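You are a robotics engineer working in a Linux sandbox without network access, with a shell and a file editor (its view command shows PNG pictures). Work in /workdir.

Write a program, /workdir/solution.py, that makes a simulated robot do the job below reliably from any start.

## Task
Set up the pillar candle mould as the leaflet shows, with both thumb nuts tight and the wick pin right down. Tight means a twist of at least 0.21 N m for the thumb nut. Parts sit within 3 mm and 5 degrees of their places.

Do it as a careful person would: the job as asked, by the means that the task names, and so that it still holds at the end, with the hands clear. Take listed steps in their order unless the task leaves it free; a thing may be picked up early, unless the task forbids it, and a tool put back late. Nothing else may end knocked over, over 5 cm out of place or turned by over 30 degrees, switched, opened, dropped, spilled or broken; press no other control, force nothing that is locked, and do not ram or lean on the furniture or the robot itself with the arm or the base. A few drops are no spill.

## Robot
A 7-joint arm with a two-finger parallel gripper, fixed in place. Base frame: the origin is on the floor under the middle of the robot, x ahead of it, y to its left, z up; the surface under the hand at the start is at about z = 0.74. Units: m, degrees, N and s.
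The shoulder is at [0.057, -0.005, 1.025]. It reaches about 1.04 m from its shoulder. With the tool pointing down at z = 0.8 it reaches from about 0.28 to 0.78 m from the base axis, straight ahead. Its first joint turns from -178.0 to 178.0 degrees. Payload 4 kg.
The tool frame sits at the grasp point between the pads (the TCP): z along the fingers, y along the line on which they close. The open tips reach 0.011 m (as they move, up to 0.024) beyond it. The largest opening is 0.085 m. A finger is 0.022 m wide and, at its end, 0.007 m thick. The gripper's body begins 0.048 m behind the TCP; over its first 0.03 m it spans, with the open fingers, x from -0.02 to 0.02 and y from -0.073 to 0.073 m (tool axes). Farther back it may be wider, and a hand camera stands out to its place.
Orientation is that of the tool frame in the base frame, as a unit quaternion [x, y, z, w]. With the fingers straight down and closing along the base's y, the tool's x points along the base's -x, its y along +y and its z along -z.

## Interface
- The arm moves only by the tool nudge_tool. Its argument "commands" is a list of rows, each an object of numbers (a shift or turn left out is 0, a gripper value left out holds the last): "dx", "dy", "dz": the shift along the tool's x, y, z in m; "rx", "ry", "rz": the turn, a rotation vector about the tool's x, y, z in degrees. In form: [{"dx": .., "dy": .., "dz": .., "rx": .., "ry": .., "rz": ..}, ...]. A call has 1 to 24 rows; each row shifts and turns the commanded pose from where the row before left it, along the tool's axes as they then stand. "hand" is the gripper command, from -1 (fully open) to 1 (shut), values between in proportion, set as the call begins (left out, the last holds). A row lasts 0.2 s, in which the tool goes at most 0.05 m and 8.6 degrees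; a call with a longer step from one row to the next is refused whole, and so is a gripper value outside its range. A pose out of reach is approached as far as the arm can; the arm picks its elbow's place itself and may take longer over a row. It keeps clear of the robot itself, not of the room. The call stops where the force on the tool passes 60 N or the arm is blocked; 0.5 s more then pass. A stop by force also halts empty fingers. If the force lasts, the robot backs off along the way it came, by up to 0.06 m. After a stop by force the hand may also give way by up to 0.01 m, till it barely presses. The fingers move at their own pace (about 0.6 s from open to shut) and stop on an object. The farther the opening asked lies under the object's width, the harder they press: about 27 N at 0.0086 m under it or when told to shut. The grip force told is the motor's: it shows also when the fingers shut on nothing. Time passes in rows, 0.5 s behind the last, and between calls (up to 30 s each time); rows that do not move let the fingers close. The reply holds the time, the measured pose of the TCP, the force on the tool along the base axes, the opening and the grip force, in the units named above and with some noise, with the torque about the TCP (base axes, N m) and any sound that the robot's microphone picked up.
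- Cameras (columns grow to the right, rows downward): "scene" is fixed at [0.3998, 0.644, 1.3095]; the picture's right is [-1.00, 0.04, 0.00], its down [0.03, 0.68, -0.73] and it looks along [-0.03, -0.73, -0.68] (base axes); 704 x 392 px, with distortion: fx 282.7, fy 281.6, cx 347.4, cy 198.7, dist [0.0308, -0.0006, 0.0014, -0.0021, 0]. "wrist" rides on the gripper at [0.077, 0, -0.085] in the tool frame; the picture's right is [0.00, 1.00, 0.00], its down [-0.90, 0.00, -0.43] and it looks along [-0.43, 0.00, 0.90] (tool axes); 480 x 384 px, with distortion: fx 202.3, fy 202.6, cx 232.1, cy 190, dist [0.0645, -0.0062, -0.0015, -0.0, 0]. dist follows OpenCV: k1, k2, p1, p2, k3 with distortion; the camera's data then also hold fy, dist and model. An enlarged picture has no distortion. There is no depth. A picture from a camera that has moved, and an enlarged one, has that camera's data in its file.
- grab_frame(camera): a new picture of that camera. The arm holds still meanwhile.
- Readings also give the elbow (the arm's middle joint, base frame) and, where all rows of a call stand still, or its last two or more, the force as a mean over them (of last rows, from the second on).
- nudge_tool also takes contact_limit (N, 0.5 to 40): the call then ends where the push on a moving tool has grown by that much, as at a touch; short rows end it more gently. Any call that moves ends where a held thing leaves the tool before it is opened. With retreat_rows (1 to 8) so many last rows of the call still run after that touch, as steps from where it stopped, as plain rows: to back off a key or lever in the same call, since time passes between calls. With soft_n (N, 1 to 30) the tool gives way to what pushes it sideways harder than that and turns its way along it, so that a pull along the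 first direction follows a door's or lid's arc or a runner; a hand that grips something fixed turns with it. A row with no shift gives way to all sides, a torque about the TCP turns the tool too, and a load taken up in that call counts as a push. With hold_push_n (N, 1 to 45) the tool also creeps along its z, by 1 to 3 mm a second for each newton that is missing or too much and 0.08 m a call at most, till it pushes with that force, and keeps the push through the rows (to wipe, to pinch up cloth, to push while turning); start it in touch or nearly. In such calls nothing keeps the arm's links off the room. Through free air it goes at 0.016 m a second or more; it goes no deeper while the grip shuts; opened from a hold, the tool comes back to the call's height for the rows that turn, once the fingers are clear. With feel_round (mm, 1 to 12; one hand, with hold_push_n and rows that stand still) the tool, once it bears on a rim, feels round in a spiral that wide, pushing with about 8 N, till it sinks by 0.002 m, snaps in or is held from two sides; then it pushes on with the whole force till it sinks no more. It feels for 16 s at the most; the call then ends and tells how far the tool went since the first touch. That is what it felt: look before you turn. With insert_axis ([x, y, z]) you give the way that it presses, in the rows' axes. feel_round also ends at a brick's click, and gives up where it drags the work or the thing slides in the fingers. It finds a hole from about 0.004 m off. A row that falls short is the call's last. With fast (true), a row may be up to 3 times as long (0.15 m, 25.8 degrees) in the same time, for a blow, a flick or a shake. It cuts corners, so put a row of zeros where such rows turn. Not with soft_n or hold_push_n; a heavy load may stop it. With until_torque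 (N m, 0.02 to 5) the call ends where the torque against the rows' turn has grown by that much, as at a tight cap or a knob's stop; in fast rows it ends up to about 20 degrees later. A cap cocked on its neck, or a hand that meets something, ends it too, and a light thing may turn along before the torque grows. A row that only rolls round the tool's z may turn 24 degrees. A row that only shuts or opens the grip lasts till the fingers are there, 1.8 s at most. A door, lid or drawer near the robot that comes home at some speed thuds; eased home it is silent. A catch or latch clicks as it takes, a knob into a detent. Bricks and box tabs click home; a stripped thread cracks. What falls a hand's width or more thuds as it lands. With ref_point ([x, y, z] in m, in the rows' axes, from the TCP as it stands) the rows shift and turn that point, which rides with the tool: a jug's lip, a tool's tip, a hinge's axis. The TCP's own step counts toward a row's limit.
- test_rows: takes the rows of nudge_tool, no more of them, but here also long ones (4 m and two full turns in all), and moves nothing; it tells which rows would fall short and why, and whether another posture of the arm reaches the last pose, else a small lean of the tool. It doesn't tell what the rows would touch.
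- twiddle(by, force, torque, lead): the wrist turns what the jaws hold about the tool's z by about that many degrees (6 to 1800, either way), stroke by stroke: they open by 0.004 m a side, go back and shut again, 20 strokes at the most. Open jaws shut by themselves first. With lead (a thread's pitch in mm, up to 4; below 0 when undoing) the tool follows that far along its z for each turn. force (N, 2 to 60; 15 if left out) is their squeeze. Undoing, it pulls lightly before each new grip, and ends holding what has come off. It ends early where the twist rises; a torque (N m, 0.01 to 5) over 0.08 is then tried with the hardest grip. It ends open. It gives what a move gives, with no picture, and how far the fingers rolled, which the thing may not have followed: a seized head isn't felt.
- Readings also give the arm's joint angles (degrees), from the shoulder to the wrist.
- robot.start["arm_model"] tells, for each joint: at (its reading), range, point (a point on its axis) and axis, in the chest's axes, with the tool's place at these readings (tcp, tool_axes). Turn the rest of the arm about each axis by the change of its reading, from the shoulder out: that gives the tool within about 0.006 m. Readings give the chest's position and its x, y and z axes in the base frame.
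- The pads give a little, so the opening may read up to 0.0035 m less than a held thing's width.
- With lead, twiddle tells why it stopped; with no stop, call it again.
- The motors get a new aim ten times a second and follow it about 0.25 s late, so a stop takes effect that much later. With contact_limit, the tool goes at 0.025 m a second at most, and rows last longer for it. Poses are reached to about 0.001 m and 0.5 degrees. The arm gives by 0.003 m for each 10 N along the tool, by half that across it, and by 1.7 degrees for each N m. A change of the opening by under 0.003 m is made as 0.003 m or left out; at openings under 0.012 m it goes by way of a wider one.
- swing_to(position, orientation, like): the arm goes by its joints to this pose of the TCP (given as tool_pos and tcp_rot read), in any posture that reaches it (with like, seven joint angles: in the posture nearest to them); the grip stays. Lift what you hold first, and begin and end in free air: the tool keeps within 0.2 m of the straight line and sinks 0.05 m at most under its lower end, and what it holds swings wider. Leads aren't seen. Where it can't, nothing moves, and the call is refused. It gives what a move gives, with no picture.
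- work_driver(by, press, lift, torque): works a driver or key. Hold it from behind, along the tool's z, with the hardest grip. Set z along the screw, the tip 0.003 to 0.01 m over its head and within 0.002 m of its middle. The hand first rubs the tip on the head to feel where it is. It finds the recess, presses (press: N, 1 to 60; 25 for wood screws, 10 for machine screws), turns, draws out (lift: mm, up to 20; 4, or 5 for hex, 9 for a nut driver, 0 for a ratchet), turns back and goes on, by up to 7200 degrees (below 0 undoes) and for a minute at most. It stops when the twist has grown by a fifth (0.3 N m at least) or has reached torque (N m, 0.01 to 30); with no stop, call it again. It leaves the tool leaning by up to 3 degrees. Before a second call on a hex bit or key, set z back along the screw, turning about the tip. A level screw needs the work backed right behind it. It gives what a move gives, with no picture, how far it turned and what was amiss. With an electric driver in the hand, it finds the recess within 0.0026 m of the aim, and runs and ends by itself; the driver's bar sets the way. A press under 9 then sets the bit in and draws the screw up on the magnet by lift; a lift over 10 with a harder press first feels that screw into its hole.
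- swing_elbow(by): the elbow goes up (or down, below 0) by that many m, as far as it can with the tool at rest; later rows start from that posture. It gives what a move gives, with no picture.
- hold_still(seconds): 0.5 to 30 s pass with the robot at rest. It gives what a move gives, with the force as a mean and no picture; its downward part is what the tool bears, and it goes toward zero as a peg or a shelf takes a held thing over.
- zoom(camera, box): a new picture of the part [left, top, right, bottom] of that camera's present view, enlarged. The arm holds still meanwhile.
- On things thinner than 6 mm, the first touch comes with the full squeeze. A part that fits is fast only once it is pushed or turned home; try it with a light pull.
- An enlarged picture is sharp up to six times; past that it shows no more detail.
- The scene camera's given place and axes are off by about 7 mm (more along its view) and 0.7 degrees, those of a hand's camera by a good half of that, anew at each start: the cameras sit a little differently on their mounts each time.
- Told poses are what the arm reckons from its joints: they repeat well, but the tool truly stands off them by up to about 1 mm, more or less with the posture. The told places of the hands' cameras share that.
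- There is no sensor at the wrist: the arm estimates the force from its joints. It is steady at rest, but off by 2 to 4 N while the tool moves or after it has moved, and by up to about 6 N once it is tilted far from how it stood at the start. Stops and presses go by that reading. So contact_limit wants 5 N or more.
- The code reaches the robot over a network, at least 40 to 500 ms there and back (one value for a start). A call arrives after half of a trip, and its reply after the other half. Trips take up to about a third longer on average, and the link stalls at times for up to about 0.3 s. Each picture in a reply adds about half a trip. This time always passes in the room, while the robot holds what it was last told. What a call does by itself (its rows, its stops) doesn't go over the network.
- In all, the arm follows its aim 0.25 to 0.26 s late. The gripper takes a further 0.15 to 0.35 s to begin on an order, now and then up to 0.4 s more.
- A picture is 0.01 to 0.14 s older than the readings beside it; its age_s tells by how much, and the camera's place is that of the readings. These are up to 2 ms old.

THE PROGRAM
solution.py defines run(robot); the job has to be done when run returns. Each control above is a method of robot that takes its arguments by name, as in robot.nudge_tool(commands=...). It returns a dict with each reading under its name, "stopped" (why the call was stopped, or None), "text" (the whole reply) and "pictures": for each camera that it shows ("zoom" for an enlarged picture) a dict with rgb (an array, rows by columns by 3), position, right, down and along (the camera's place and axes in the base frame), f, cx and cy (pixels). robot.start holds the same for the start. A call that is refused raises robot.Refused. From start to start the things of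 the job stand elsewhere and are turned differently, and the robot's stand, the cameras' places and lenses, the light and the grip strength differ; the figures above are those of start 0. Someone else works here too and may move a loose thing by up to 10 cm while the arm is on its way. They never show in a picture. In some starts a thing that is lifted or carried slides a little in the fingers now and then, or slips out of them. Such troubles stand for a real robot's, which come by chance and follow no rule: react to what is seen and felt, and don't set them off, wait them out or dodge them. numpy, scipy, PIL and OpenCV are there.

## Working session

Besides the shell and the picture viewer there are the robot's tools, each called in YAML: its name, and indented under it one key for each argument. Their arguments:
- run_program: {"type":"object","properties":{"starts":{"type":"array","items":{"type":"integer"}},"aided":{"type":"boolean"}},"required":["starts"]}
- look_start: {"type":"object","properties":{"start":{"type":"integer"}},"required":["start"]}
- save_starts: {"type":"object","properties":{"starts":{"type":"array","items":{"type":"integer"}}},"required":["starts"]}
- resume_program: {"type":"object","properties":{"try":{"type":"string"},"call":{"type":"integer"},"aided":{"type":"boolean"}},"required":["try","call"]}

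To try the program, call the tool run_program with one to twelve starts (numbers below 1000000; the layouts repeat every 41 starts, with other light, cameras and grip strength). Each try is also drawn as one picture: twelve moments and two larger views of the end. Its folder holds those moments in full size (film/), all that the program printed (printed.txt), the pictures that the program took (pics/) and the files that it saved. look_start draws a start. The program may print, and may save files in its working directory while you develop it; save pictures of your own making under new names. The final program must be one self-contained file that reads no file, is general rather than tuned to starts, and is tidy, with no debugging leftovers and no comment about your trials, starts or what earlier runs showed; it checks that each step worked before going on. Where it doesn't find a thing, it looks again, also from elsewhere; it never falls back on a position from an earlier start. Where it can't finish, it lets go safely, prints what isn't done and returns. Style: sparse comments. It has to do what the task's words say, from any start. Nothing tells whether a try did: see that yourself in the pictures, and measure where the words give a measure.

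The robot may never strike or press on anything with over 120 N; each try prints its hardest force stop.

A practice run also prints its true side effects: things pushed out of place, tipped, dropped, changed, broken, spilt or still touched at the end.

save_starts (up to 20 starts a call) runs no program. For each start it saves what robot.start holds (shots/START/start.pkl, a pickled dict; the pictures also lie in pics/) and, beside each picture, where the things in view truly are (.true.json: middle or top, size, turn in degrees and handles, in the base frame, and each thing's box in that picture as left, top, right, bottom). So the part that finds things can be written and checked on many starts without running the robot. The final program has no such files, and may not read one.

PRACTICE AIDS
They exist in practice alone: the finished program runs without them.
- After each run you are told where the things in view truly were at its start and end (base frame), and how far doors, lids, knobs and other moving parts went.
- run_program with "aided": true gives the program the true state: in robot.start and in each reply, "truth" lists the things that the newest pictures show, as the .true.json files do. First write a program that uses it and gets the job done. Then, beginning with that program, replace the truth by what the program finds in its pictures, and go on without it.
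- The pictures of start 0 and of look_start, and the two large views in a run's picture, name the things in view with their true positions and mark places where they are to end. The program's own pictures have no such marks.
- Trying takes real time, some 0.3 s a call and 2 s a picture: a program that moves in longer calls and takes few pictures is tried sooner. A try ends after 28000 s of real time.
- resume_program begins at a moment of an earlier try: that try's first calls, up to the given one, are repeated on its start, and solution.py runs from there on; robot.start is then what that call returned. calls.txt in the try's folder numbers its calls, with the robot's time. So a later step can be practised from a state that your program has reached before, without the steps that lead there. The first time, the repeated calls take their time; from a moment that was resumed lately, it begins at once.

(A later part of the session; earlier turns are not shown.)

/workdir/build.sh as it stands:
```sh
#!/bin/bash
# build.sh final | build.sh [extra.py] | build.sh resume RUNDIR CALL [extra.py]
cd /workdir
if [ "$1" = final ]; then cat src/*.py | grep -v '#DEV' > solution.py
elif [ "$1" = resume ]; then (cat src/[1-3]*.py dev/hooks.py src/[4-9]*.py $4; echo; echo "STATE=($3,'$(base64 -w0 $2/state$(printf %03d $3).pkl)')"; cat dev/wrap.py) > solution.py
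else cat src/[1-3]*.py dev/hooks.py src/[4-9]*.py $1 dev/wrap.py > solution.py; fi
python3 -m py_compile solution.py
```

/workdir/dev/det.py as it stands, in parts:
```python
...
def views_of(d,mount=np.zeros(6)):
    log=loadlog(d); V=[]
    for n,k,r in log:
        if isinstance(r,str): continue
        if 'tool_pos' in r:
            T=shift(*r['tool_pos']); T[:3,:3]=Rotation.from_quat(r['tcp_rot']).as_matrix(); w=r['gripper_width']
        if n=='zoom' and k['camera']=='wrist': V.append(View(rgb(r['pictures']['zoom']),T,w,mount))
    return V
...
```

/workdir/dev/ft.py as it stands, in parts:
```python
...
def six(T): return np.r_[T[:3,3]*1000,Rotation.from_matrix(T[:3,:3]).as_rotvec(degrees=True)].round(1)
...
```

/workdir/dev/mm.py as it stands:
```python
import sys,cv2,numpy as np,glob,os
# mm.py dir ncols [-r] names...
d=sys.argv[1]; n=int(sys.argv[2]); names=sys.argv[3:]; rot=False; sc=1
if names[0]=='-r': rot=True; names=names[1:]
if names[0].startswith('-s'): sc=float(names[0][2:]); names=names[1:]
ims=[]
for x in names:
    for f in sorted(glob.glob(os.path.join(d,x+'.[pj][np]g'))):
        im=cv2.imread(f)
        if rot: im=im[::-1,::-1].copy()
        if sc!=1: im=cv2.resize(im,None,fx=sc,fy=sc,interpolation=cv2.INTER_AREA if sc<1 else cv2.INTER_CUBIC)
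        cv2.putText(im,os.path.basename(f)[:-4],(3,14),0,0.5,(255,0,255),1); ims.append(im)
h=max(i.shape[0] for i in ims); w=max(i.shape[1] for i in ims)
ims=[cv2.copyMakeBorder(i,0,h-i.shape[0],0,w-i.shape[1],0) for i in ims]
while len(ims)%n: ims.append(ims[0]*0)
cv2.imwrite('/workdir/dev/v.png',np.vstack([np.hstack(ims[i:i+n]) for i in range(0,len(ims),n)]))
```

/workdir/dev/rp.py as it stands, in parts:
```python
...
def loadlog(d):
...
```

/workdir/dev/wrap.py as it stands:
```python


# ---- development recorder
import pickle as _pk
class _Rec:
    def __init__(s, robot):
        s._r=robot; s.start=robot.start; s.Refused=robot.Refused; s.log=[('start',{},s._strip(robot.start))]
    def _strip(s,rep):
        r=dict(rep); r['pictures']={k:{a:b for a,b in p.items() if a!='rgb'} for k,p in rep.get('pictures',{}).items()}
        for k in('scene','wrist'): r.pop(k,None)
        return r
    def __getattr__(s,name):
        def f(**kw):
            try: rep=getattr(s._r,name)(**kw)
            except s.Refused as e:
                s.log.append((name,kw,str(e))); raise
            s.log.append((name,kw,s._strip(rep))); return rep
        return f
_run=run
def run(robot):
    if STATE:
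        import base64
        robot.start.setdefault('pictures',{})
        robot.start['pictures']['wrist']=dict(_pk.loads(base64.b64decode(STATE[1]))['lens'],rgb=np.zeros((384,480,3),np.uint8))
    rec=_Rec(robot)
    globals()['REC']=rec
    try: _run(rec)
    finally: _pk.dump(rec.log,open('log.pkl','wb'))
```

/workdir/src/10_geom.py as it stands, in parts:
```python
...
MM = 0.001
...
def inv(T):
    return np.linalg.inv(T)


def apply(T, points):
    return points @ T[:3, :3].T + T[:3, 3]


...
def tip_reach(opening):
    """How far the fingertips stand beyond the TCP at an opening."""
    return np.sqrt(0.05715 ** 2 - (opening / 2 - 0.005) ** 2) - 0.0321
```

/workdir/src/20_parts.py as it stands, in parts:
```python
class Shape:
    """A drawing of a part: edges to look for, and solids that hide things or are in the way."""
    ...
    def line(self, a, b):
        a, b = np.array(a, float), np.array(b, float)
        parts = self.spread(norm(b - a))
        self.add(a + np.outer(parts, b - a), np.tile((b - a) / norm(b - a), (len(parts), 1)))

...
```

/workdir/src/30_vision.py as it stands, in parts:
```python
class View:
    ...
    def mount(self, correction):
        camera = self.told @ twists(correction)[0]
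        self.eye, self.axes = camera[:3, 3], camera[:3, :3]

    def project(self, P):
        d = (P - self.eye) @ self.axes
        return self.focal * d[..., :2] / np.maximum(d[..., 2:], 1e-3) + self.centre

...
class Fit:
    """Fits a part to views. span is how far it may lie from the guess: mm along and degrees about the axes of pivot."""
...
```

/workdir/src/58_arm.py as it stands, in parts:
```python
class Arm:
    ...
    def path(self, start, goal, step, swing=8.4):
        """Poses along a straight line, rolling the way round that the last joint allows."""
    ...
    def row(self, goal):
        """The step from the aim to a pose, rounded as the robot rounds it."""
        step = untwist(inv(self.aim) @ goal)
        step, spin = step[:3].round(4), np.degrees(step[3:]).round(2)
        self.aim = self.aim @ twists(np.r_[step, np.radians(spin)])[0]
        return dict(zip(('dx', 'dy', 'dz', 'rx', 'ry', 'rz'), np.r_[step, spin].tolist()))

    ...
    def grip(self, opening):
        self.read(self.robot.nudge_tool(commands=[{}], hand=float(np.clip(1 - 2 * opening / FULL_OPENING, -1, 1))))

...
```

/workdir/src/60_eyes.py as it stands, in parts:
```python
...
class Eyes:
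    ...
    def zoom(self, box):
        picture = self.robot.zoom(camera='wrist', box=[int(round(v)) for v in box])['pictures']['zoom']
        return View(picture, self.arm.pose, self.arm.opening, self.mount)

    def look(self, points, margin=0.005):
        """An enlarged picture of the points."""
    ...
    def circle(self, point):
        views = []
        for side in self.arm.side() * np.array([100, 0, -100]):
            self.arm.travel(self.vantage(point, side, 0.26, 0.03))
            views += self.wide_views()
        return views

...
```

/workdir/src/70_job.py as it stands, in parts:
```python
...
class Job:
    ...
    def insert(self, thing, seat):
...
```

```bash
cd /workdir && python3 dev/mm.py runs/015_start8 3 o003 o030 o044 o056 o060 o061; echo === 17;  grep -v "match\|checkpoint" runs/015_start17/notes.txt | cut -c1-130 | sed -n '40,104p'
```

```text
=== 17
#129 o24 see foot q0.83 n265 d <-0.7 1.0 -0.1|0.0 0.0 -0.3> err[-1.0 1.0 -0.8] tilt=0 foot_top_z=[0.74, 0.88]
#131 o25 held half q0.80 n186 d <0.0 0.2 -0.4|-0.1 -0.0 0.1> err[0.8 0.4 2.0] tilt=0 foot_top_z=[0.85, 0.93]
#131 o26 held half q0.84 n187 d <0.3 0.1 -0.9|-0.0 -0.1 0.1> err[1.0 0.3 1.5] tilt=0 foot_top_z=[0.85, 0.93]
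#135 in 0 0 7 [0.0 -0.3 -0.5]mm [2.0 0.5 3.8]
#138 o27 see half q0.84 n215 d <0.8 -1.4 0.0|0.0 0.0 0.2> err[-0.5 -1.2 -0.8] tilt=0 foot_top_z=[0.76, 0.84]
#138 seated half <0.8 -1.4 0.0|0.0 0.0 0.2>
#140 o28 see foot q0.85 n260 d <-0.2 -0.7 -0.3|0.0 0.0 0.5> err[-1.2 0.3 -1.1] tilt=0 foot_top_z=[0.74, 0.88]
#141 o29 see half q0.94 n184 d <0.4 -0.3 0.0|0.0 0.0 -0.4> err[-1.2 -0.9 -1.1] tilt=0 foot_top_z=[0.76, 0.84]
#141 misfit half <0.4 -0.3 0.0|0.0 0.0 -0.4>
#143 o30 see foot q0.85 n263 d <0.1 -0.2 -0.3|0.0 0.0 -0.0> err[-1.2 0.1 -1.4] tilt=0 foot_top_z=[0.74, 0.88]
#144 o31 see half q0.91 n163 d <-0.1 0.6 -0.0|0.0 0.0 -0.4> err[0.7 0.7 -1.4] tilt=0 foot_top_z=[0.76, 0.84]
#144 misfit half <-0.1 0.6 -0.0|0.0 0.0 -0.4>
#144 plan clip 10.4
#147 o32 see clip q0.82 n100 d <-0.2 1.7 0.0|0.0 0.0 1.4> err[0.2 0.0 0.0] tilt=0 foot_top_z=[0.74, 0.8]
#149 o33 see clip q0.67 n111 d <-0.1 0.7 0.0|0.0 0.0 0.1> err[0.1 0.7 0.0] tilt=0 foot_top_z=[0.74, 0.8]
#151 down [-0.0 0.1 0.3]mm [-0.5 -1.5 0.8]
#152 grip 0.0179 [-0.5 -1.5 1.1]
#153 o34 held clip q0.66 n87 d <0.1 -0.1 0.0|0.0 0.0 0.0> err[0.8 0.0 -0.0] tilt=0 foot_top_z=[0.74, 0.8]
#156 o35 held clip q0.69 n85 d <0.0 -0.0 0.8|0.1 -0.4 0.2> err[1.7 -0.1 -0.1] tilt=0 foot_top_z=[0.897, 0.957]
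#156 o36 held clip q0.77 n85 d <1.0 -0.1 -0.5|0.1 -1.0 0.0> err[2.4 -0.2 -1.4] tilt=0 foot_top_z=[0.897, 0.957]
#157 o37 see foot q0.70 n314 d <0.6 0.5 0.4|0.0 0.0 -0.5> err[-0.6 0.5 -1.0] tilt=0 foot_top_z=[0.74, 0.88]
#158 o38 see half q0.85 n92 d <-0.1 -0.3 -0.0|0.0 0.0 0.0> err[-1.0 -0.6 -1.0] tilt=0 foot_top_z=[0.76, 0.84]
#158 o39 see half q0.86 n88 d <0.5 0.7 -0.0|0.0 0.0 0.1> err[0.8 0.3 -1.0] tilt=0 foot_top_z=[0.76, 0.84]
#160 o40 held clip q0.69 n84 d <0.0 -0.4 0.4|-0.2 -0.2 0.3> err[1.6 0.1 1.3] tilt=1 foot_top_z=[0.849, 0.909]
#160 o41 held clip q0.79 n83 d <0.9 -0.2 -1.3|0.0 -0.5 0.0> err[2.4 0.3 -0.4] tilt=1 foot_top_z=[0.849, 0.909]
#162 stopped stopped in row 6: the force on the tool changed by as much a [-1.1 0.3 0.8]
#162 in 0 0 7 [0.1 0.4 84.1]mm [-1.1 0.3 0.8]
#165 stopped stopped in row 6: the force on the tool changed by as much a [0.8 -1.0 1.2]
#165 in 1.1 0 7 [0.3 -0.1 84.2]mm [0.8 -1.0 1.2]
#169 in -1.1 0 7 [-0.4 0.3 0.1]mm [0.4 -3.3 4.1]
#172 o42 see clip q0.75 n87 d <-1.1 0.1 -0.0|0.0 0.0 0.7> err[0.0 0.7 -1.0] tilt=0 foot_top_z=[0.756, 0.816]
#172 seated clip <-1.1 0.1 -0.0|0.0 0.0 0.7>
#172 plan clip 12.2
#176 o43 see clip q0.79 n123 d <0.7 1.1 0.0|0.0 0.0 0.9> err[0.7 0.1 0.0] tilt=0 foot_top_z=[0.74, 0.8]
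#178 o44 see clip q0.58 n142 d <0.3 -1.2 -0.0|0.0 0.0 0.4> err[1.0 -1.1 0.0] tilt=0 foot_top_z=[0.74, 0.8]
#180 down [-0.1 -0.3 1.2]mm [0.3 -2.8 1.6]
#181 grip 0.0179 [-0.9 -2.6 1.0]
#182 o45 held clip q0.58 n128 d <-0.1 0.4 -0.0|0.0 0.0 -1.9> err[1.0 -0.8 0.0] tilt=0 foot_top_z=[0.74, 0.8]
#186 o46 held clip q0.65 n128 d <0.0 0.4 2.2|-0.1 0.3 0.7> err[0.5 0.0 2.1] tilt=0 foot_top_z=[0.898, 0.958]
#186 o47 held clip q0.65 n130 d <1.8 0.3 0.4|-0.2 -0.4 0.4> err[2.0 -0.0 0.4] tilt=0 foot_top_z=[0.898, 0.958]
#187 o48 see foot q0.87 n330 d <-0.1 0.0 -0.2|0.0 0.0 0.4> err[-0.7 0.5 -1.2] tilt=0 foot_top_z=[0.74, 0.88]
#188 o49 see half q0.91 n183 d <0.0 -0.3 0.0|0.0 0.0 -0.1> err[-1.0 -0.6 -1.2] tilt=0 foot_top_z=[0.76, 0.84]
#188 o50 see half q0.92 n188 d <0.4 0.4 -0.0|0.0 0.0 0.1> err[0.7 0.1 -1.2] tilt=0 foot_top_z=[0.76, 0.84]
#190 o51 held clip q0.65 n128 d <0.0 0.0 -0.5|-0.1 -0.1 0.4> err[0.2 0.4 1.6] tilt=0 foot_top_z=[0.85, 0.91]
#190 o52 held clip q0.65 n129 d <1.0 0.0 -1.3|-0.1 -0.6 0.2> err[0.9 0.4 0.9] tilt=0 foot_top_z=[0.85, 0.91]
#193 in 0 0 7 [0.2 -0.4 -0.6]mm [-2.0 -1.1 4.5]
#197 o53 see clip q0.87 n75 d <0.4 -1.0 -0.0|0.0 0.0 -0.2> err[-0.1 -0.3 -1.2] tilt=0 foot_top_z=[0.756, 0.816]
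#197 seated clip <0.4 -1.0 -0.0|0.0 0.0 -0.2>
#199 o54 see foot q0.94 n319 d <0.6 -1.1 -0.0|0.0 0.0 0.0> err[-0.1 -0.5 -1.2] tilt=0 foot_top_z=[0.74, 0.88]
#200 o55 see clip q0.85 n63 d <-0.0 0.2 -0.0|0.0 0.0 -0.9> err[0.1 -0.2 -1.2] tilt=0 foot_top_z=[0.756, 0.816]
#200 misfit clip <-0.0 0.2 -0.0|0.0 0.0 -0.9>
#202 o56 see foot q0.95 n320 d <0.0 -0.1 -0.1|0.0 0.0 -0.0> err[-0.1 -0.6 -1.3] tilt=0 foot_top_z=[0.74, 0.88]
#204 o57 see clip q0.78 n73 d <-0.1 -1.6 -0.0|0.0 0.0 0.9> err[0.2 0.2 -1.3] tilt=0 foot_top_z=[0.756, 0.816]
#204 misfit clip <-0.1 -1.6 -0.0|0.0 0.0 0.9>
#207 o58 see clip q0.82 n75 d <0.0 0.0 -0.0|0.0 0.0 -0.5> err[0.2 0.2 -1.3] tilt=0 foot_top_z=[0.756, 0.816]
#209 o59 see clip q0.78 n88 d <-0.3 0.5 -0.0|0.0 0.0 -0.3> err[-0.1 0.8 -1.3] tilt=0 foot_top_z=[0.756, 0.816]
#211 down [-0.6 0.1 0.4]mm [-1.6 -1.1 1.8]
#212 grip 0.0179 [-1.4 -1.3 2.2]
#216 o60 see foot q0.83 n256 d <-0.9 0.9 -0.1|0.0 0.0 0.1> err[-1.0 0.3 -1.4] tilt=0 foot_top_z=[0.74, 0.88]
#217 o61 see clip q0.72 n58 d <-0.1 0.9 0.0|0.0 0.0 0.0> err[1.1 0.7 -1.4] tilt=0 foot_top_z=[0.756, 0.816]
#217 misfit clip <-0.1 0.9 0.0|0.0 0.0 0.0>
#217 plan collar 3.69
#220 o62 see collar q0.76 n275 d <0.2 -0.6 0.0|0.0 0.0 0.0> err[0.8 -0.5 0.5] tilt=0 foot_top_z=[0.74, 0.761]
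#222 o63 see collar q0.46 n281 d <1.3 0.8 0.0|0.0 0.0 0.0> err[2.2 0.3 0.5] tilt=0 foot_top_z=[0.74, 0.761]
#222 SETBACK the collar is not where it was
```

View /workdir/dev/v.png

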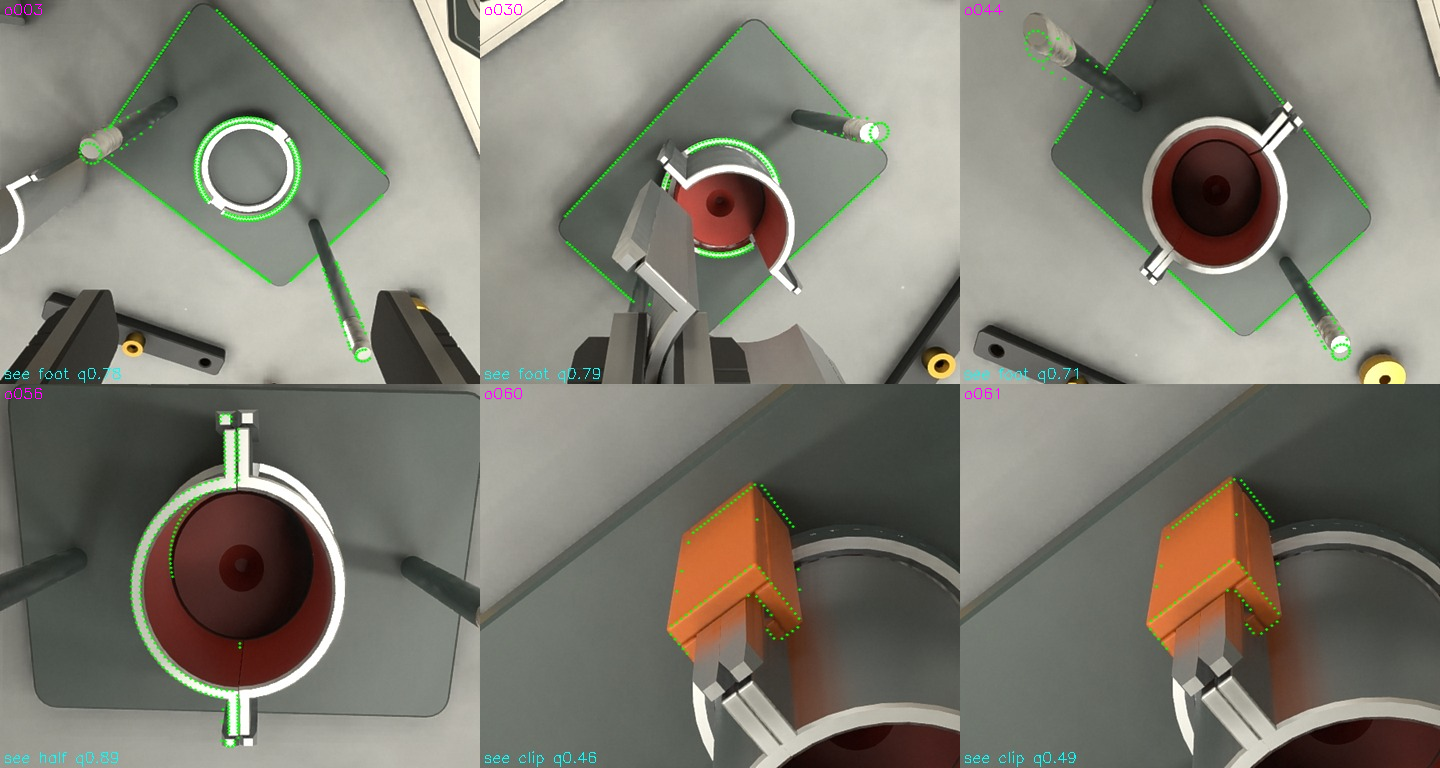

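```bash
cd /workdir && grep -v "match\|checkpoint\|stopped" runs/015_start6/notes.txt | sed 's/foot_top_z=//' | cut -c1-125 | awk 'NR==1 || (NR>48 && NR<135)'; tail -n 12 runs/015_start6/notes.txt | cut -c1-140
```

```text
#32 calibration [1.0 2.4 4.5 -1.5 -3.4 3.5] 0.844 <579.8 324.2 740.0|0.0 0.0 121.4>
#110 o31 see half q0.81 n166 d <0.5 -0.1 -0.0|0.0 0.0 -0.2> err[-0.6 -0.2 -0.1] tilt=0 [0.76, 0.84]
#110 misfit half <0.5 -0.1 -0.0|0.0 0.0 -0.2>
#110 plan clip 3.6
#113 o32 see clip q0.86 n109 d <0.5 0.2 0.0|0.0 0.0 -0.5> err[0.7 0.4 0.0] tilt=0 [0.74, 0.8]
#115 o33 see clip q0.74 n117 d <0.1 0.2 0.0|0.0 0.0 -0.2> err[0.8 0.5 0.0] tilt=0 [0.74, 0.8]
#117 down [-0.3 -0.7 -0.0]mm [0.8 0.2 2.0]
#118 grip 0.0179 [1.0 0.1 1.5]
#119 o34 held clip q0.58 n89 d <-0.0 1.1 0.0|0.0 0.0 -1.7> err[1.2 0.7 0.0] tilt=1 [0.74, 0.8]
#122 o35 held clip q0.58 n89 d <-0.0 -0.4 -0.6|0.1 0.3 0.4> err[0.7 1.4 -0.9] tilt=1 [0.897, 0.958]
#122 o36 held clip q0.68 n89 d <-2.3 -0.4 2.5|0.4 1.3 0.3> err[-1.3 1.4 2.3] tilt=1 [0.897, 0.958]
#123 o37 see foot q0.74 n364 d <0.1 0.1 -0.0|0.0 0.0 -0.0> err[-0.8 -0.3 -0.1] tilt=0 [0.74, 0.88]
#124 o38 see half q0.85 n101 d <0.4 -0.2 -0.0|0.0 0.0 -0.1> err[-0.6 -0.2 -0.1] tilt=0 [0.76, 0.84]
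#124 o39 see half q0.82 n107 d <0.2 0.1 -0.0|0.0 0.0 -0.0> err[0.3 -0.2 -0.1] tilt=0 [0.76, 0.84]
#126 o40 held clip q0.59 n89 d <-0.0 0.4 0.5|0.2 -0.1 -0.2> err[0.9 1.0 -0.7] tilt=1 [0.848, 0.909]
#126 o41 held clip q0.66 n89 d <-1.6 0.4 2.7|0.2 0.6 0.0> err[-0.4 1.0 1.5] tilt=1 [0.848, 0.909]
#128 in 0 0 7 [0.3 0.6 84.2]mm [1.1 -0.9 1.6]
#132 in 1.1 0 7 [-0.1 -0.2 0.3]mm [-0.7 -0.6 5.7]
#135 o42 see clip q0.68 n94 d <0.6 -0.5 -0.0|0.0 0.0 -1.7> err[0.8 0.5 -0.1] tilt=0 [0.756, 0.816]
#135 seated clip <0.6 -0.5 -0.0|0.0 0.0 -1.7>
#135 plan clip inf
#135 plan clip 0
#139 o43 see clip q0.84 n108 d <0.3 0.2 0.0|0.0 0.0 -0.6> err[1.0 0.8 0.0] tilt=0 [0.74, 0.8]
#141 o44 see clip q0.74 n117 d <-0.0 0.2 0.0|0.0 0.0 -0.3> err[1.0 1.1 0.0] tilt=0 [0.74, 0.8]
#143 down [0.2 0.1 0.8]mm [1.3 -0.8 0.6]
#144 grip 0.0179 [1.7 -0.8 0.9]
#145 o45 held clip q0.65 n90 d <0.0 -0.1 -0.0|0.0 0.0 -1.4> err[1.1 1.0 -0.0] tilt=1 [0.74, 0.8]
#146 plan clip 3.13
#149 o46 held clip q0.76 n88 d <-0.0 0.3 -1.0|0.1 -0.4 0.1> err[0.5 0.9 -0.3] tilt=1 [0.755, 0.815]
#149 o47 held clip q0.77 n88 d <-1.8 0.3 1.0|0.1 0.7 0.0> err[-0.9 0.9 1.7] tilt=1 [0.755, 0.815]
#153 plan clip 3.13
#156 o48 see clip q0.87 n109 d <-0.2 -0.5 0.0|0.0 0.0 -1.0> err[-0.1 -0.3 0.0] tilt=0 [0.74, 0.8]
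#158 o49 see clip q0.69 n134 d <-0.1 -0.2 0.0|0.0 0.0 0.0> err[-0.2 -0.5 0.0] tilt=0 [0.74, 0.8]
#160 down [-0.3 -0.2 0.2]mm [1.1 -0.7 1.2]
#161 grip 0.0179 [1.0 -0.6 1.0]
#162 o50 held clip q0.55 n107 d <-0.0 -0.2 -0.0|0.0 0.0 -0.5> err[0.5 -1.0 -0.0] tilt=1 [0.74, 0.8]
#166 o51 held clip q0.65 n105 d <0.0 0.5 -0.4|0.2 -0.3 0.1> err[1.0 0.2 -0.9] tilt=1 [0.898, 0.958]
#166 o52 held clip q0.68 n104 d <-0.7 0.5 0.4|0.3 -0.0 0.1> err[0.5 0.2 -0.1] tilt=1 [0.898, 0.958]
#167 o53 see foot q0.79 n301 d <0.4 0.5 -1.3|0.0 0.0 -0.1> err[-0.4 0.2 -1.4] tilt=0 [0.74, 0.88]
#168 o54 see half q0.85 n171 d <-0.1 0.3 -0.0|0.0 0.0 -0.7> err[-1.2 -0.3 -1.4] tilt=0 [0.76, 0.84]
#168 o55 see half q0.85 n178 d <0.9 -0.3 -0.0|0.0 0.0 -0.4> err[0.2 0.2 -1.4] tilt=0 [0.76, 0.84]
#170 o56 held clip q0.61 n103 d <0.0 0.5 -1.3|-0.0 -0.2 0.3> err[1.5 0.8 -0.9] tilt=1 [0.847, 0.907]
#170 o57 held clip q0.69 n108 d <-1.3 0.6 0.3|-0.0 0.4 0.2> err[0.5 0.9 0.7] tilt=1 [0.847, 0.907]
#173 in 0 0 7 [-0.0 -0.6 2.8]mm [1.7 -0.4 2.1]
#174 in 0 0 16 [-0.0 -0.4 2.8]mm [0.5 -0.5 10.9]
#177 in 1.1 0 7 [0.9 0.2 3.0]mm [2.7 1.2 0.4]
#178 in 1.1 0 16 [0.4 -0.5 3.0]mm [0.0 1.5 10.0]
#181 in -1.1 0 7 [0.3 -0.6 2.9]mm [1.5 1.0 0.4]
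#182 in -1.1 0 16 [0.3 -0.4 2.9]mm [0.5 -0.5 10.3]
#185 in 0 1.4 7 [-0.4 -1.1 2.8]mm [3.4 1.8 0.8]
#186 in 0 1.4 16 [-0.3 -1.1 2.7]mm [4.9 1.6 8.7]
#189 in 0 -1.4 7 [-0.2 1.3 3.0]mm [3.9 2.3 1.0]
#190 in 0 -1.4 16 [-0.2 0.9 3.0]mm [1.6 -0.4 11.2]
#194 o58 held clip q0.71 n103 d <0.0 0.1 0.7|-0.1 0.4 0.1> err[1.0 0.6 -0.5] tilt=0 [0.897, 0.957]
#194 o59 held clip q0.71 n109 d <-0.3 0.1 1.1|-0.1 0.5 0.1> err[0.8 0.7 -0.1] tilt=0 [0.897, 0.957]
#195 o60 see foot q0.79 n311 d <0.0 0.1 -0.4|0.0 0.0 -0.0> err[-0.3 0.3 -1.8] tilt=0 [0.74, 0.88]
#196 o61 see half q0.83 n174 d <-0.5 0.2 0.0|0.0 0.0 -0.5> err[-0.7 -0.7 -1.8] tilt=0 [0.76, 0.84]
#196 o62 see half q0.82 n173 d <1.0 -0.2 -0.0|0.0 0.0 -0.4> err[0.3 0.2 -1.8] tilt=0 [0.76, 0.84]
#198 o63 held clip q0.62 n104 d <-0.0 0.0 -0.6|-0.1 -0.2 0.0> err[1.3 0.8 -0.9] tilt=0 [0.846, 0.906]
#198 o64 held clip q0.69 n109 d <-1.3 0.3 1.1|0.1 0.4 0.1> err[0.2 1.0 0.8] tilt=0 [0.846, 0.906]
#201 in 0 0 7 [0.2 -0.4 3.2]mm [1.1 -0.7 1.8]
#202 in 0 0 16 [0.2 -0.1 3.1]mm [-0.8 -1.3 10.5]
#205 in 1.1 0 7 [-0.1 -0.4 3.5]mm [1.8 -0.2 2.1]
#206 in 1.1 0 16 [-0.4 -0.1 3.5]mm [0.1 -2.3 12.2]
#209 in -1.1 0 7 [0.1 0.4 3.2]mm [3.2 -0.1 1.1]
#210 in -1.1 0 16 [0.2 0.1 3.2]mm [0.8 -1.1 9.8]
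#213 in 0 1.4 7 [-0.6 -1.2 3.2]mm [2.7 0.5 0.9]
#214 in 0 1.4 16 [-0.3 -1.5 3.2]mm [4.1 0.1 10.0]
#217 in 0 -1.4 7 [0.3 1.1 3.2]mm [2.0 -1.2 1.6]
#218 in 0 -1.4 16 [0.3 1.3 3.2]mm [-1.4 -3.4 11.9]
#221 plan clip 3.14
#223 o65 held clip q0.68 n105 d <0.0 -0.3 0.9|0.1 0.5 -0.1> err[1.2 0.1 -0.7] tilt=1 [0.753, 0.813]
#223 o66 held clip q0.72 n108 d <-1.3 -0.3 2.5|0.0 1.2 -0.0> err[0.2 0.1 0.9] tilt=1 [0.753, 0.813]
#227 SETBACK the clip does not go into its seat
#227 plan clip 3.14
#230 o67 see clip q0.88 n113 d <-1.0 0.1 0.0|0.0 0.0 -0.5> err[-0.4 -1.1 0.0] tilt=0 [0.74, 0.8]
#232 o68 see clip q0.69 n133 d <0.1 -0.0 0.0|0.0 0.0 -0.1> err[-0.3 -1.1 0.0] tilt=0 [0.74, 0.8]
#234 down [-0.7 0.0 0.2]mm [1.5 0.3 0.6]
#235 grip 0.0179 [0.1 0.1 -0.6]
#236 o69 held clip q0.62 n105 d <0.2 0.2 0.0|-0.0 0.0 -0.6> err[1.3 0.5 0.0] tilt=1 [0.74, 0.8]
#239 o70 held clip q0.61 n105 d <0.0 0.7 -0.7|0.3 -0.2 0.4> err[1.2 0.1 -0.5] tilt=1 [0.898, 0.958]
#239 o71 held clip q0.60 n122 d <-1.2 0.8 0.7|0.4 0.4 0.3> err[0.3 0.2 0.9] tilt=1 [0.898, 0.958]
#240 o72 see foot q0.77 n311 d <0.1 -0.2 -0.0|0.0 0.0 -0.0> err[-0.3 0.1 -1.8] tilt=0 [0.74, 0.88]
#241 o73 see half q0.81 n170 d <-0.4 0.4 -0.0|0.0 0.0 -0.4> err[-0.5 -0.7 -1.8] tilt=0 [0.76, 0.84]
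#241 o74 see half q0.81 n177 d <1.0 -0.4 -0.0|0.0 0.0 -0.3> err[1.1 -0.3 -1.8] tilt=0 [0.76, 0.84]
#243 o75 held clip q0.64 n104 d <0.0 0.1 -0.4|0.3 -0.3 0.0> err[0.9 1.2 -1.0] tilt=0 [0.846, 0.906]
#243 o76 held clip q0.66 n106 d <-1.0 -0.0 0.9|0.3 0.2 0.0> err[0.1 1.2 0.3] tilt=0 [0.846, 0.906]
#706 plan clip inf
#706 plan clip inf
#706 plan clip inf
#706 plan clip inf
#706 plan clip inf
#706 plan clip inf
#706 plan clip inf
#706 plan clip inf
#706 plan clip inf
#707 SETBACK the clip slipped out of the fingers
#707 == checkpoint
#709 o194 see clip q0.14 n91 d <-2.9 5.9 -0.0|0.0 0.0 -0.6> err[56.0 18.7 154.0] tilt=90 foot_top_z=[0.74, 0.753]
```

```bash
cd /workdir && cat > dev/x_fing.py <<'E'


def run(robot):
    job = Job(robot); arm, eyes = job.arm, job.eyes
    for opening in (0.085, 0.02, 0.0):
        arm.grip(opening)
        tip = tip_reach(arm.opening)
        P = np.array([(x, arm.opening / 2 + y, tip - z) for x in (-0.011, 0.011) for y in (0, 0.008) for z in (0, 0.03)])
        for Q in ([P, P * [1, -1, 1]] if opening > 0.05 else [np.vstack([P, P * [1, -1, 1]])]):
            eyes.look(apply(arm.pose, Q), 0.008)
E
./build.sh dev/x_fing.py
```

```text
(no output)
```

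run_program:
  starts: [6,8,17]

```text
start 6: the program ran to its end; ended at 5 s after 7 calls; force stops 0; side effects: none; picture: runs/016_start6/film.png
truly, at the start (base frame, m): mould foot middle [0.579, 0.325, 0.81], turned 121.0 degrees; mould plug middle [0.466, 0.137, 0.751], turned -30.0 degrees; mould half middle [0.323, 0.419, 0.78], turned 30.0 degrees; mould clip middle [0.641, 0.179, 0.77], turned -105.0 degrees; mould half middle [0.557, 0.482, 0.78], turned -37.0 degrees; mould clip middle [0.602, 0.12, 0.77], turned -86.0 degrees; pouring collar middle [0.428, 0.398, 0.75], turned 173.0 degrees; mould bridge middle [0.357, 0.278, 0.751], turned -81.0 degrees; wick pin middle [0.534, -0.004, 0.81], turned -112.0 degrees; thumb nut middle [0.372, 0.079, 0.748], turned 29.0 degrees; thumb nut middle [0.44, 0.058, 0.748], turned 40.0 degrees
truly, at the end (base frame, m): mould foot middle [0.579, 0.325, 0.81], turned 121.0 degrees; mould plug middle [0.466, 0.137, 0.751], turned -30.0 degrees; mould half middle [0.323, 0.419, 0.78], turned 30.0 degrees; mould clip middle [0.641, 0.179, 0.77], turned -105.0 degrees; mould half middle [0.557, 0.482, 0.78], turned -37.0 degrees; mould clip middle [0.602, 0.12, 0.77], turned -86.0 degrees; pouring collar middle [0.428, 0.398, 0.75], turned 173.0 degrees; mould bridge middle [0.357, 0.278, 0.751], turned -81.0 degrees; wick pin middle [0.534, -0.004, 0.81], turned -112.0 degrees; thumb nut middle [0.372, 0.079, 0.748], turned 29.0 degrees; thumb nut middle [0.44, 0.058, 0.748], turned 40.0 degrees

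start 8: the program ran to its end; ended at 5 s after 7 calls; force stops 0; side effects: none; picture: runs/016_start8/film.png
truly, at the start (base frame, m): mould foot middle [0.731, 0.217, 0.81], turned -91.0 degrees; mould plug middle [0.542, -0.1, 0.751], turned -19.0 degrees; mould half middle [0.611, 0.276, 0.78], turned -105.0 degrees; mould clip middle [0.597, 0.027, 0.77], turned -121.0 degrees; mould half middle [0.711, 0.369, 0.78], turned -47.0 degrees; mould clip middle [0.574, -0.012, 0.77], turned -101.0 degrees; pouring collar middle [0.486, 0.304, 0.75], turned -143.0 degrees; mould bridge middle [0.557, 0.152, 0.751], turned -65.0 degrees; wick pin middle [0.68, -0.152, 0.81], turned -57.0 degrees; thumb nut middle [0.535, 0.035, 0.748], turned 53.0 degrees; thumb nut middle [0.739, 0.026, 0.748], turned -118.0 degrees; pin block middle [0.682, -0.153, 0.76], turned -57.0 degrees; brown wax layer middle [0.75, -0.4, 0.748], turned -90.0 degrees
truly, at the end (base frame, m): mould foot middle [0.731, 0.217, 0.81], turned -91.0 degrees; mould plug middle [0.542, -0.1, 0.751], turned -19.0 degrees; mould half middle [0.611, 0.276, 0.78], turned -105.0 degrees; mould clip middle [0.597, 0.027, 0.77], turned -121.0 degrees; mould half middle [0.711, 0.369, 0.78], turned -47.0 degrees; mould clip middle [0.574, -0.012, 0.77], turned -101.0 degrees; pouring collar middle [0.486, 0.304, 0.75], turned -143.0 degrees; mould bridge middle [0.557, 0.152, 0.751], turned -65.0 degrees; wick pin middle [0.68, -0.152, 0.81], turned -57.0 degrees; thumb nut middle [0.535, 0.035, 0.748], turned 53.0 degrees; thumb nut middle [0.739, 0.026, 0.748], turned -118.0 degrees; pin block middle [0.682, -0.153, 0.76], turned -57.0 degrees; brown wax layer middle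 [0.75, -0.4, 0.748], turned -90.0 degrees

start 17: the program ran to its end; ended at 5 s after 7 calls; force stops 0; side effects: none; picture: runs/016_start17/film.png
truly, at the start (base frame, m): mould foot middle [0.683, 0.226, 0.81], turned 87.0 degrees; mould plug middle [0.471, 0.375, 0.751], turned -129.0 degrees; mould half middle [0.434, 0.138, 0.78], turned -180.0 degrees; mould clip middle [0.789, 0.108, 0.77], turned -75.0 degrees; mould half middle [0.689, 0.385, 0.78], turned 27.0 degrees; mould clip middle [0.727, 0.086, 0.77], turned -53.0 degrees; pouring collar middle [0.467, 0.28, 0.75], turned 77.0 degrees; mould bridge middle [0.553, 0.15, 0.751], turned -106.0 degrees; wick pin middle [0.641, -0.066, 0.81], turned -114.0 degrees; thumb nut middle [0.452, 0.022, 0.748], turned -101.0 degrees; thumb nut middle [0.624, 0.034, 0.748], turned -73.0 degrees; pin block middle [0.641, -0.067, 0.76], turned -114.0 degrees
truly, at the end (base frame, m): mould foot middle [0.683, 0.226, 0.81], turned 87.0 degrees; mould plug middle [0.471, 0.375, 0.751], turned -129.0 degrees; mould half middle [0.434, 0.138, 0.78], turned -180.0 degrees; mould clip middle [0.789, 0.108, 0.77], turned -75.0 degrees; mould half middle [0.689, 0.385, 0.78], turned 27.0 degrees; mould clip middle [0.727, 0.086, 0.77], turned -53.0 degrees; pouring collar middle [0.467, 0.28, 0.75], turned 77.0 degrees; mould bridge middle [0.553, 0.15, 0.751], turned -106.0 degrees; wick pin middle [0.641, -0.066, 0.81], turned -114.0 degrees; thumb nut middle [0.452, 0.022, 0.748], turned -101.0 degrees; thumb nut middle [0.624, 0.034, 0.748], turned -73.0 degrees; pin block middle [0.641, -0.067, 0.76], turned -114.0 degrees
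```

```bash
cd /workdir && python3 - <<'E'
import cv2,glob,numpy as np
rows=[np.hstack([cv2.imread(f) for f in sorted(glob.glob(f'runs/016_start{s}/pics/*zoom.png'))]) for s in (6,8,17)]
cv2.imwrite('dev/v.png',np.vstack(rows))
E
```

```text
(no output)
```

View /workdir/dev/v.png

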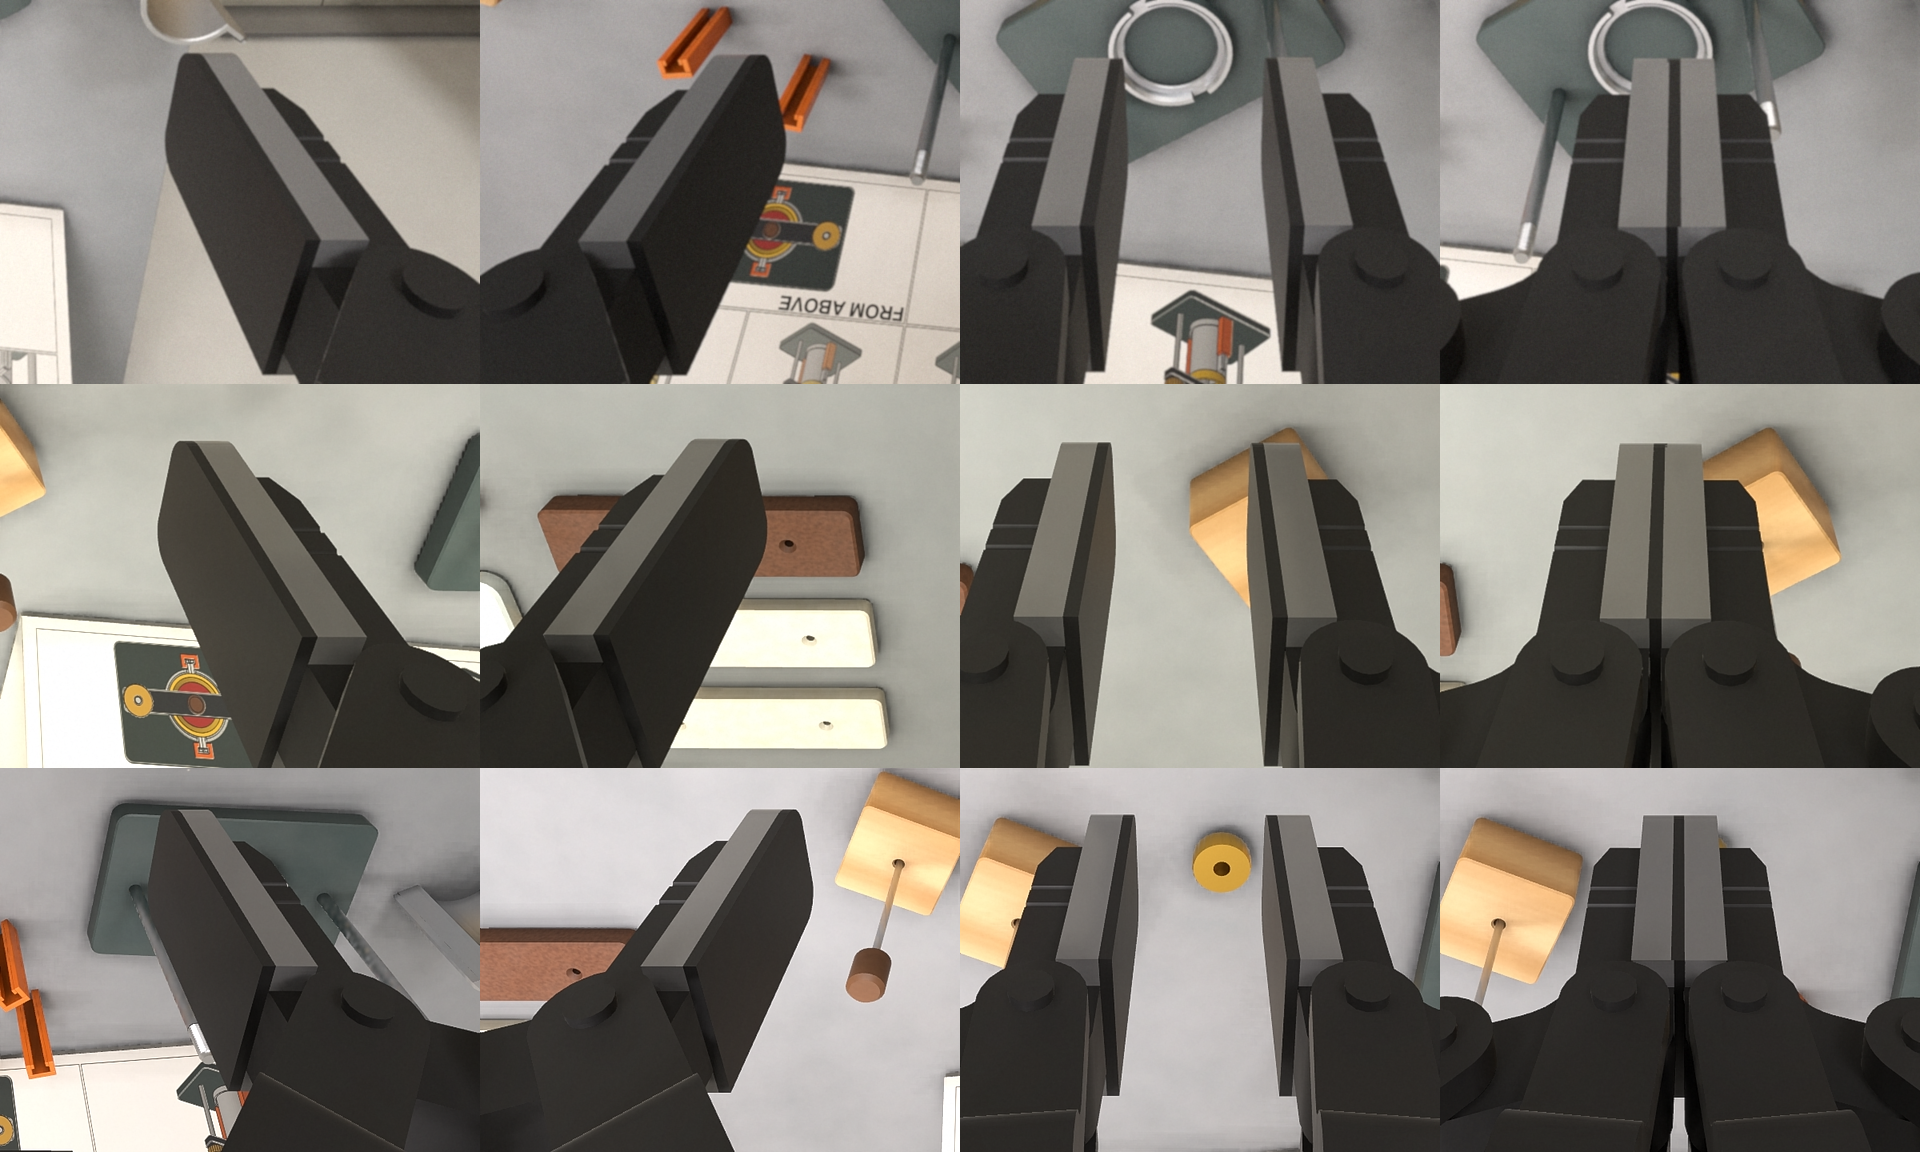

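```bash
cd /workdir && cat > dev/t4.py <<'E'
import sys; sys.path.insert(0,'/workdir/dev')
from ft import *
from scipy.optimize import least_squares
np.set_printoptions(precision=2,suppress=True,linewidth=170)
def draw(opening,pad=1.25,th=7.5,L=37.5,dz=0,dy=0,w=11):
    s=Shape('fingers',1.0); gap,tip=opening/2/MM+dy,tip_reach(opening)/MM+dz
    for k in(-1,1):
        for y in(pad,th): s.line((w,k*(gap+y),tip-L+1),(w,k*(gap+y),tip-5))
        s.line((w,k*(gap+pad+.7),tip-L),(w,k*(gap+th-.7),tip-L))
        s.line((w-.3,k*(gap+.7),tip-2.3),(w-.3,k*(gap+th-.7),tip-2.3))
        if opening>0.01: s.line((-w,k*gap,tip-L+1),(-w,k*gap,tip-5))
    return s
def load(s):
    log=loadlog(f'/workdir/runs/016_start{s}'); V=views_of(f'/workdir/runs/016_start{s}')
    ops=[r['gripper_width'] for n,k,r in log[1:] if 'gripper_width' in r]; ops=[ops[0]]+ops
    for v in V: v.hand=Shape('none')
    return V,ops
M={6:[1.0,2.4,4.5,-1.5,-3.4,3.5],8:[1.7,2.1,7.3,-6.8,5.2,-7.1],17:[float(a) for a in [l for l in open('/workdir/runs/015_start17/notes.txt') if 'calib' in l][-1].split('[')[1].split(']')[0].split()]}
if __name__=='__main__':
  ims=[]
  for s in M:
    V,ops=load(s); m=np.array(M[s])/1000; print(s,m*1000,ops,[round(v.focal) for v in V]); row=[]
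    for v,o in zip(V,ops):
        v.mount(m); f=Fit(draw(o),v.tool,[v],(2,2,2,0,0,0)); print('  ',round(f.quality,2),six(inv(v.tool)@f.pose))
        im=v.image[:,:,::-1].astype(np.uint8).copy()
        for u in v.project(apply(f.pose,f.shape.points)): cv2.circle(im,tuple(int(round(a*16)) for a in u),12,(0,255,0),-1,cv2.LINE_AA,4)
        row.append(im)
    ims.append(np.hstack(row))
  cv2.imwrite('/workdir/dev/v.png',np.vstack(ims[:2]))
E
python3 dev/t4.py
```

```text
6 [ 1.   2.4  4.5 -1.5 -3.4  3.5] [0.085, 0.085, 0.0203, 0.0] [729, 729, 842, 842]
   0.66 [ 0.7 -0.5 -1.1  0.   0.   0. ]
   0.62 [ 0.8 -0.1  0.1  0.   0.   0. ]
   0.52 [ 1.3 -0.3 -1.1  0.   0.   0. ]
   0.44 [-0.1 -2.1  0.1  0.   0.   0. ]
8 [ 1.7  2.1  7.3 -6.8  5.2 -7.1] [0.0851, 0.0851, 0.0196, 0.0] [729, 729, 842, 842]
   0.61 [ 0.6 -0.4 -1.1  0.   0.   0. ]
   0.61 [ 0.7  0.3 -1.4  0.   0.   0. ]
   0.49 [ 0.8 -0.1 -1.   0.   0.   0. ]
   0.46 [-0.2  1.6 -0.3  0.   0.   0. ]
17 [ 0.   3.2 -5.5  1.4 -0.3 -1.2] [0.085, 0.085, 0.0203, 0.0] [722, 729, 841, 841]
   0.64 [ 0.9 -0.6 -0.6  0.   0.   0. ]
   0.64 [0.9 0.4 0.2 0.  0.  0. ]
   0.47 [ 0.6 -0.1 -0.4  0.   0.   0. ]
   0.51 [-0.6  1.8 -0.1  0.   0.   0. ]
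```

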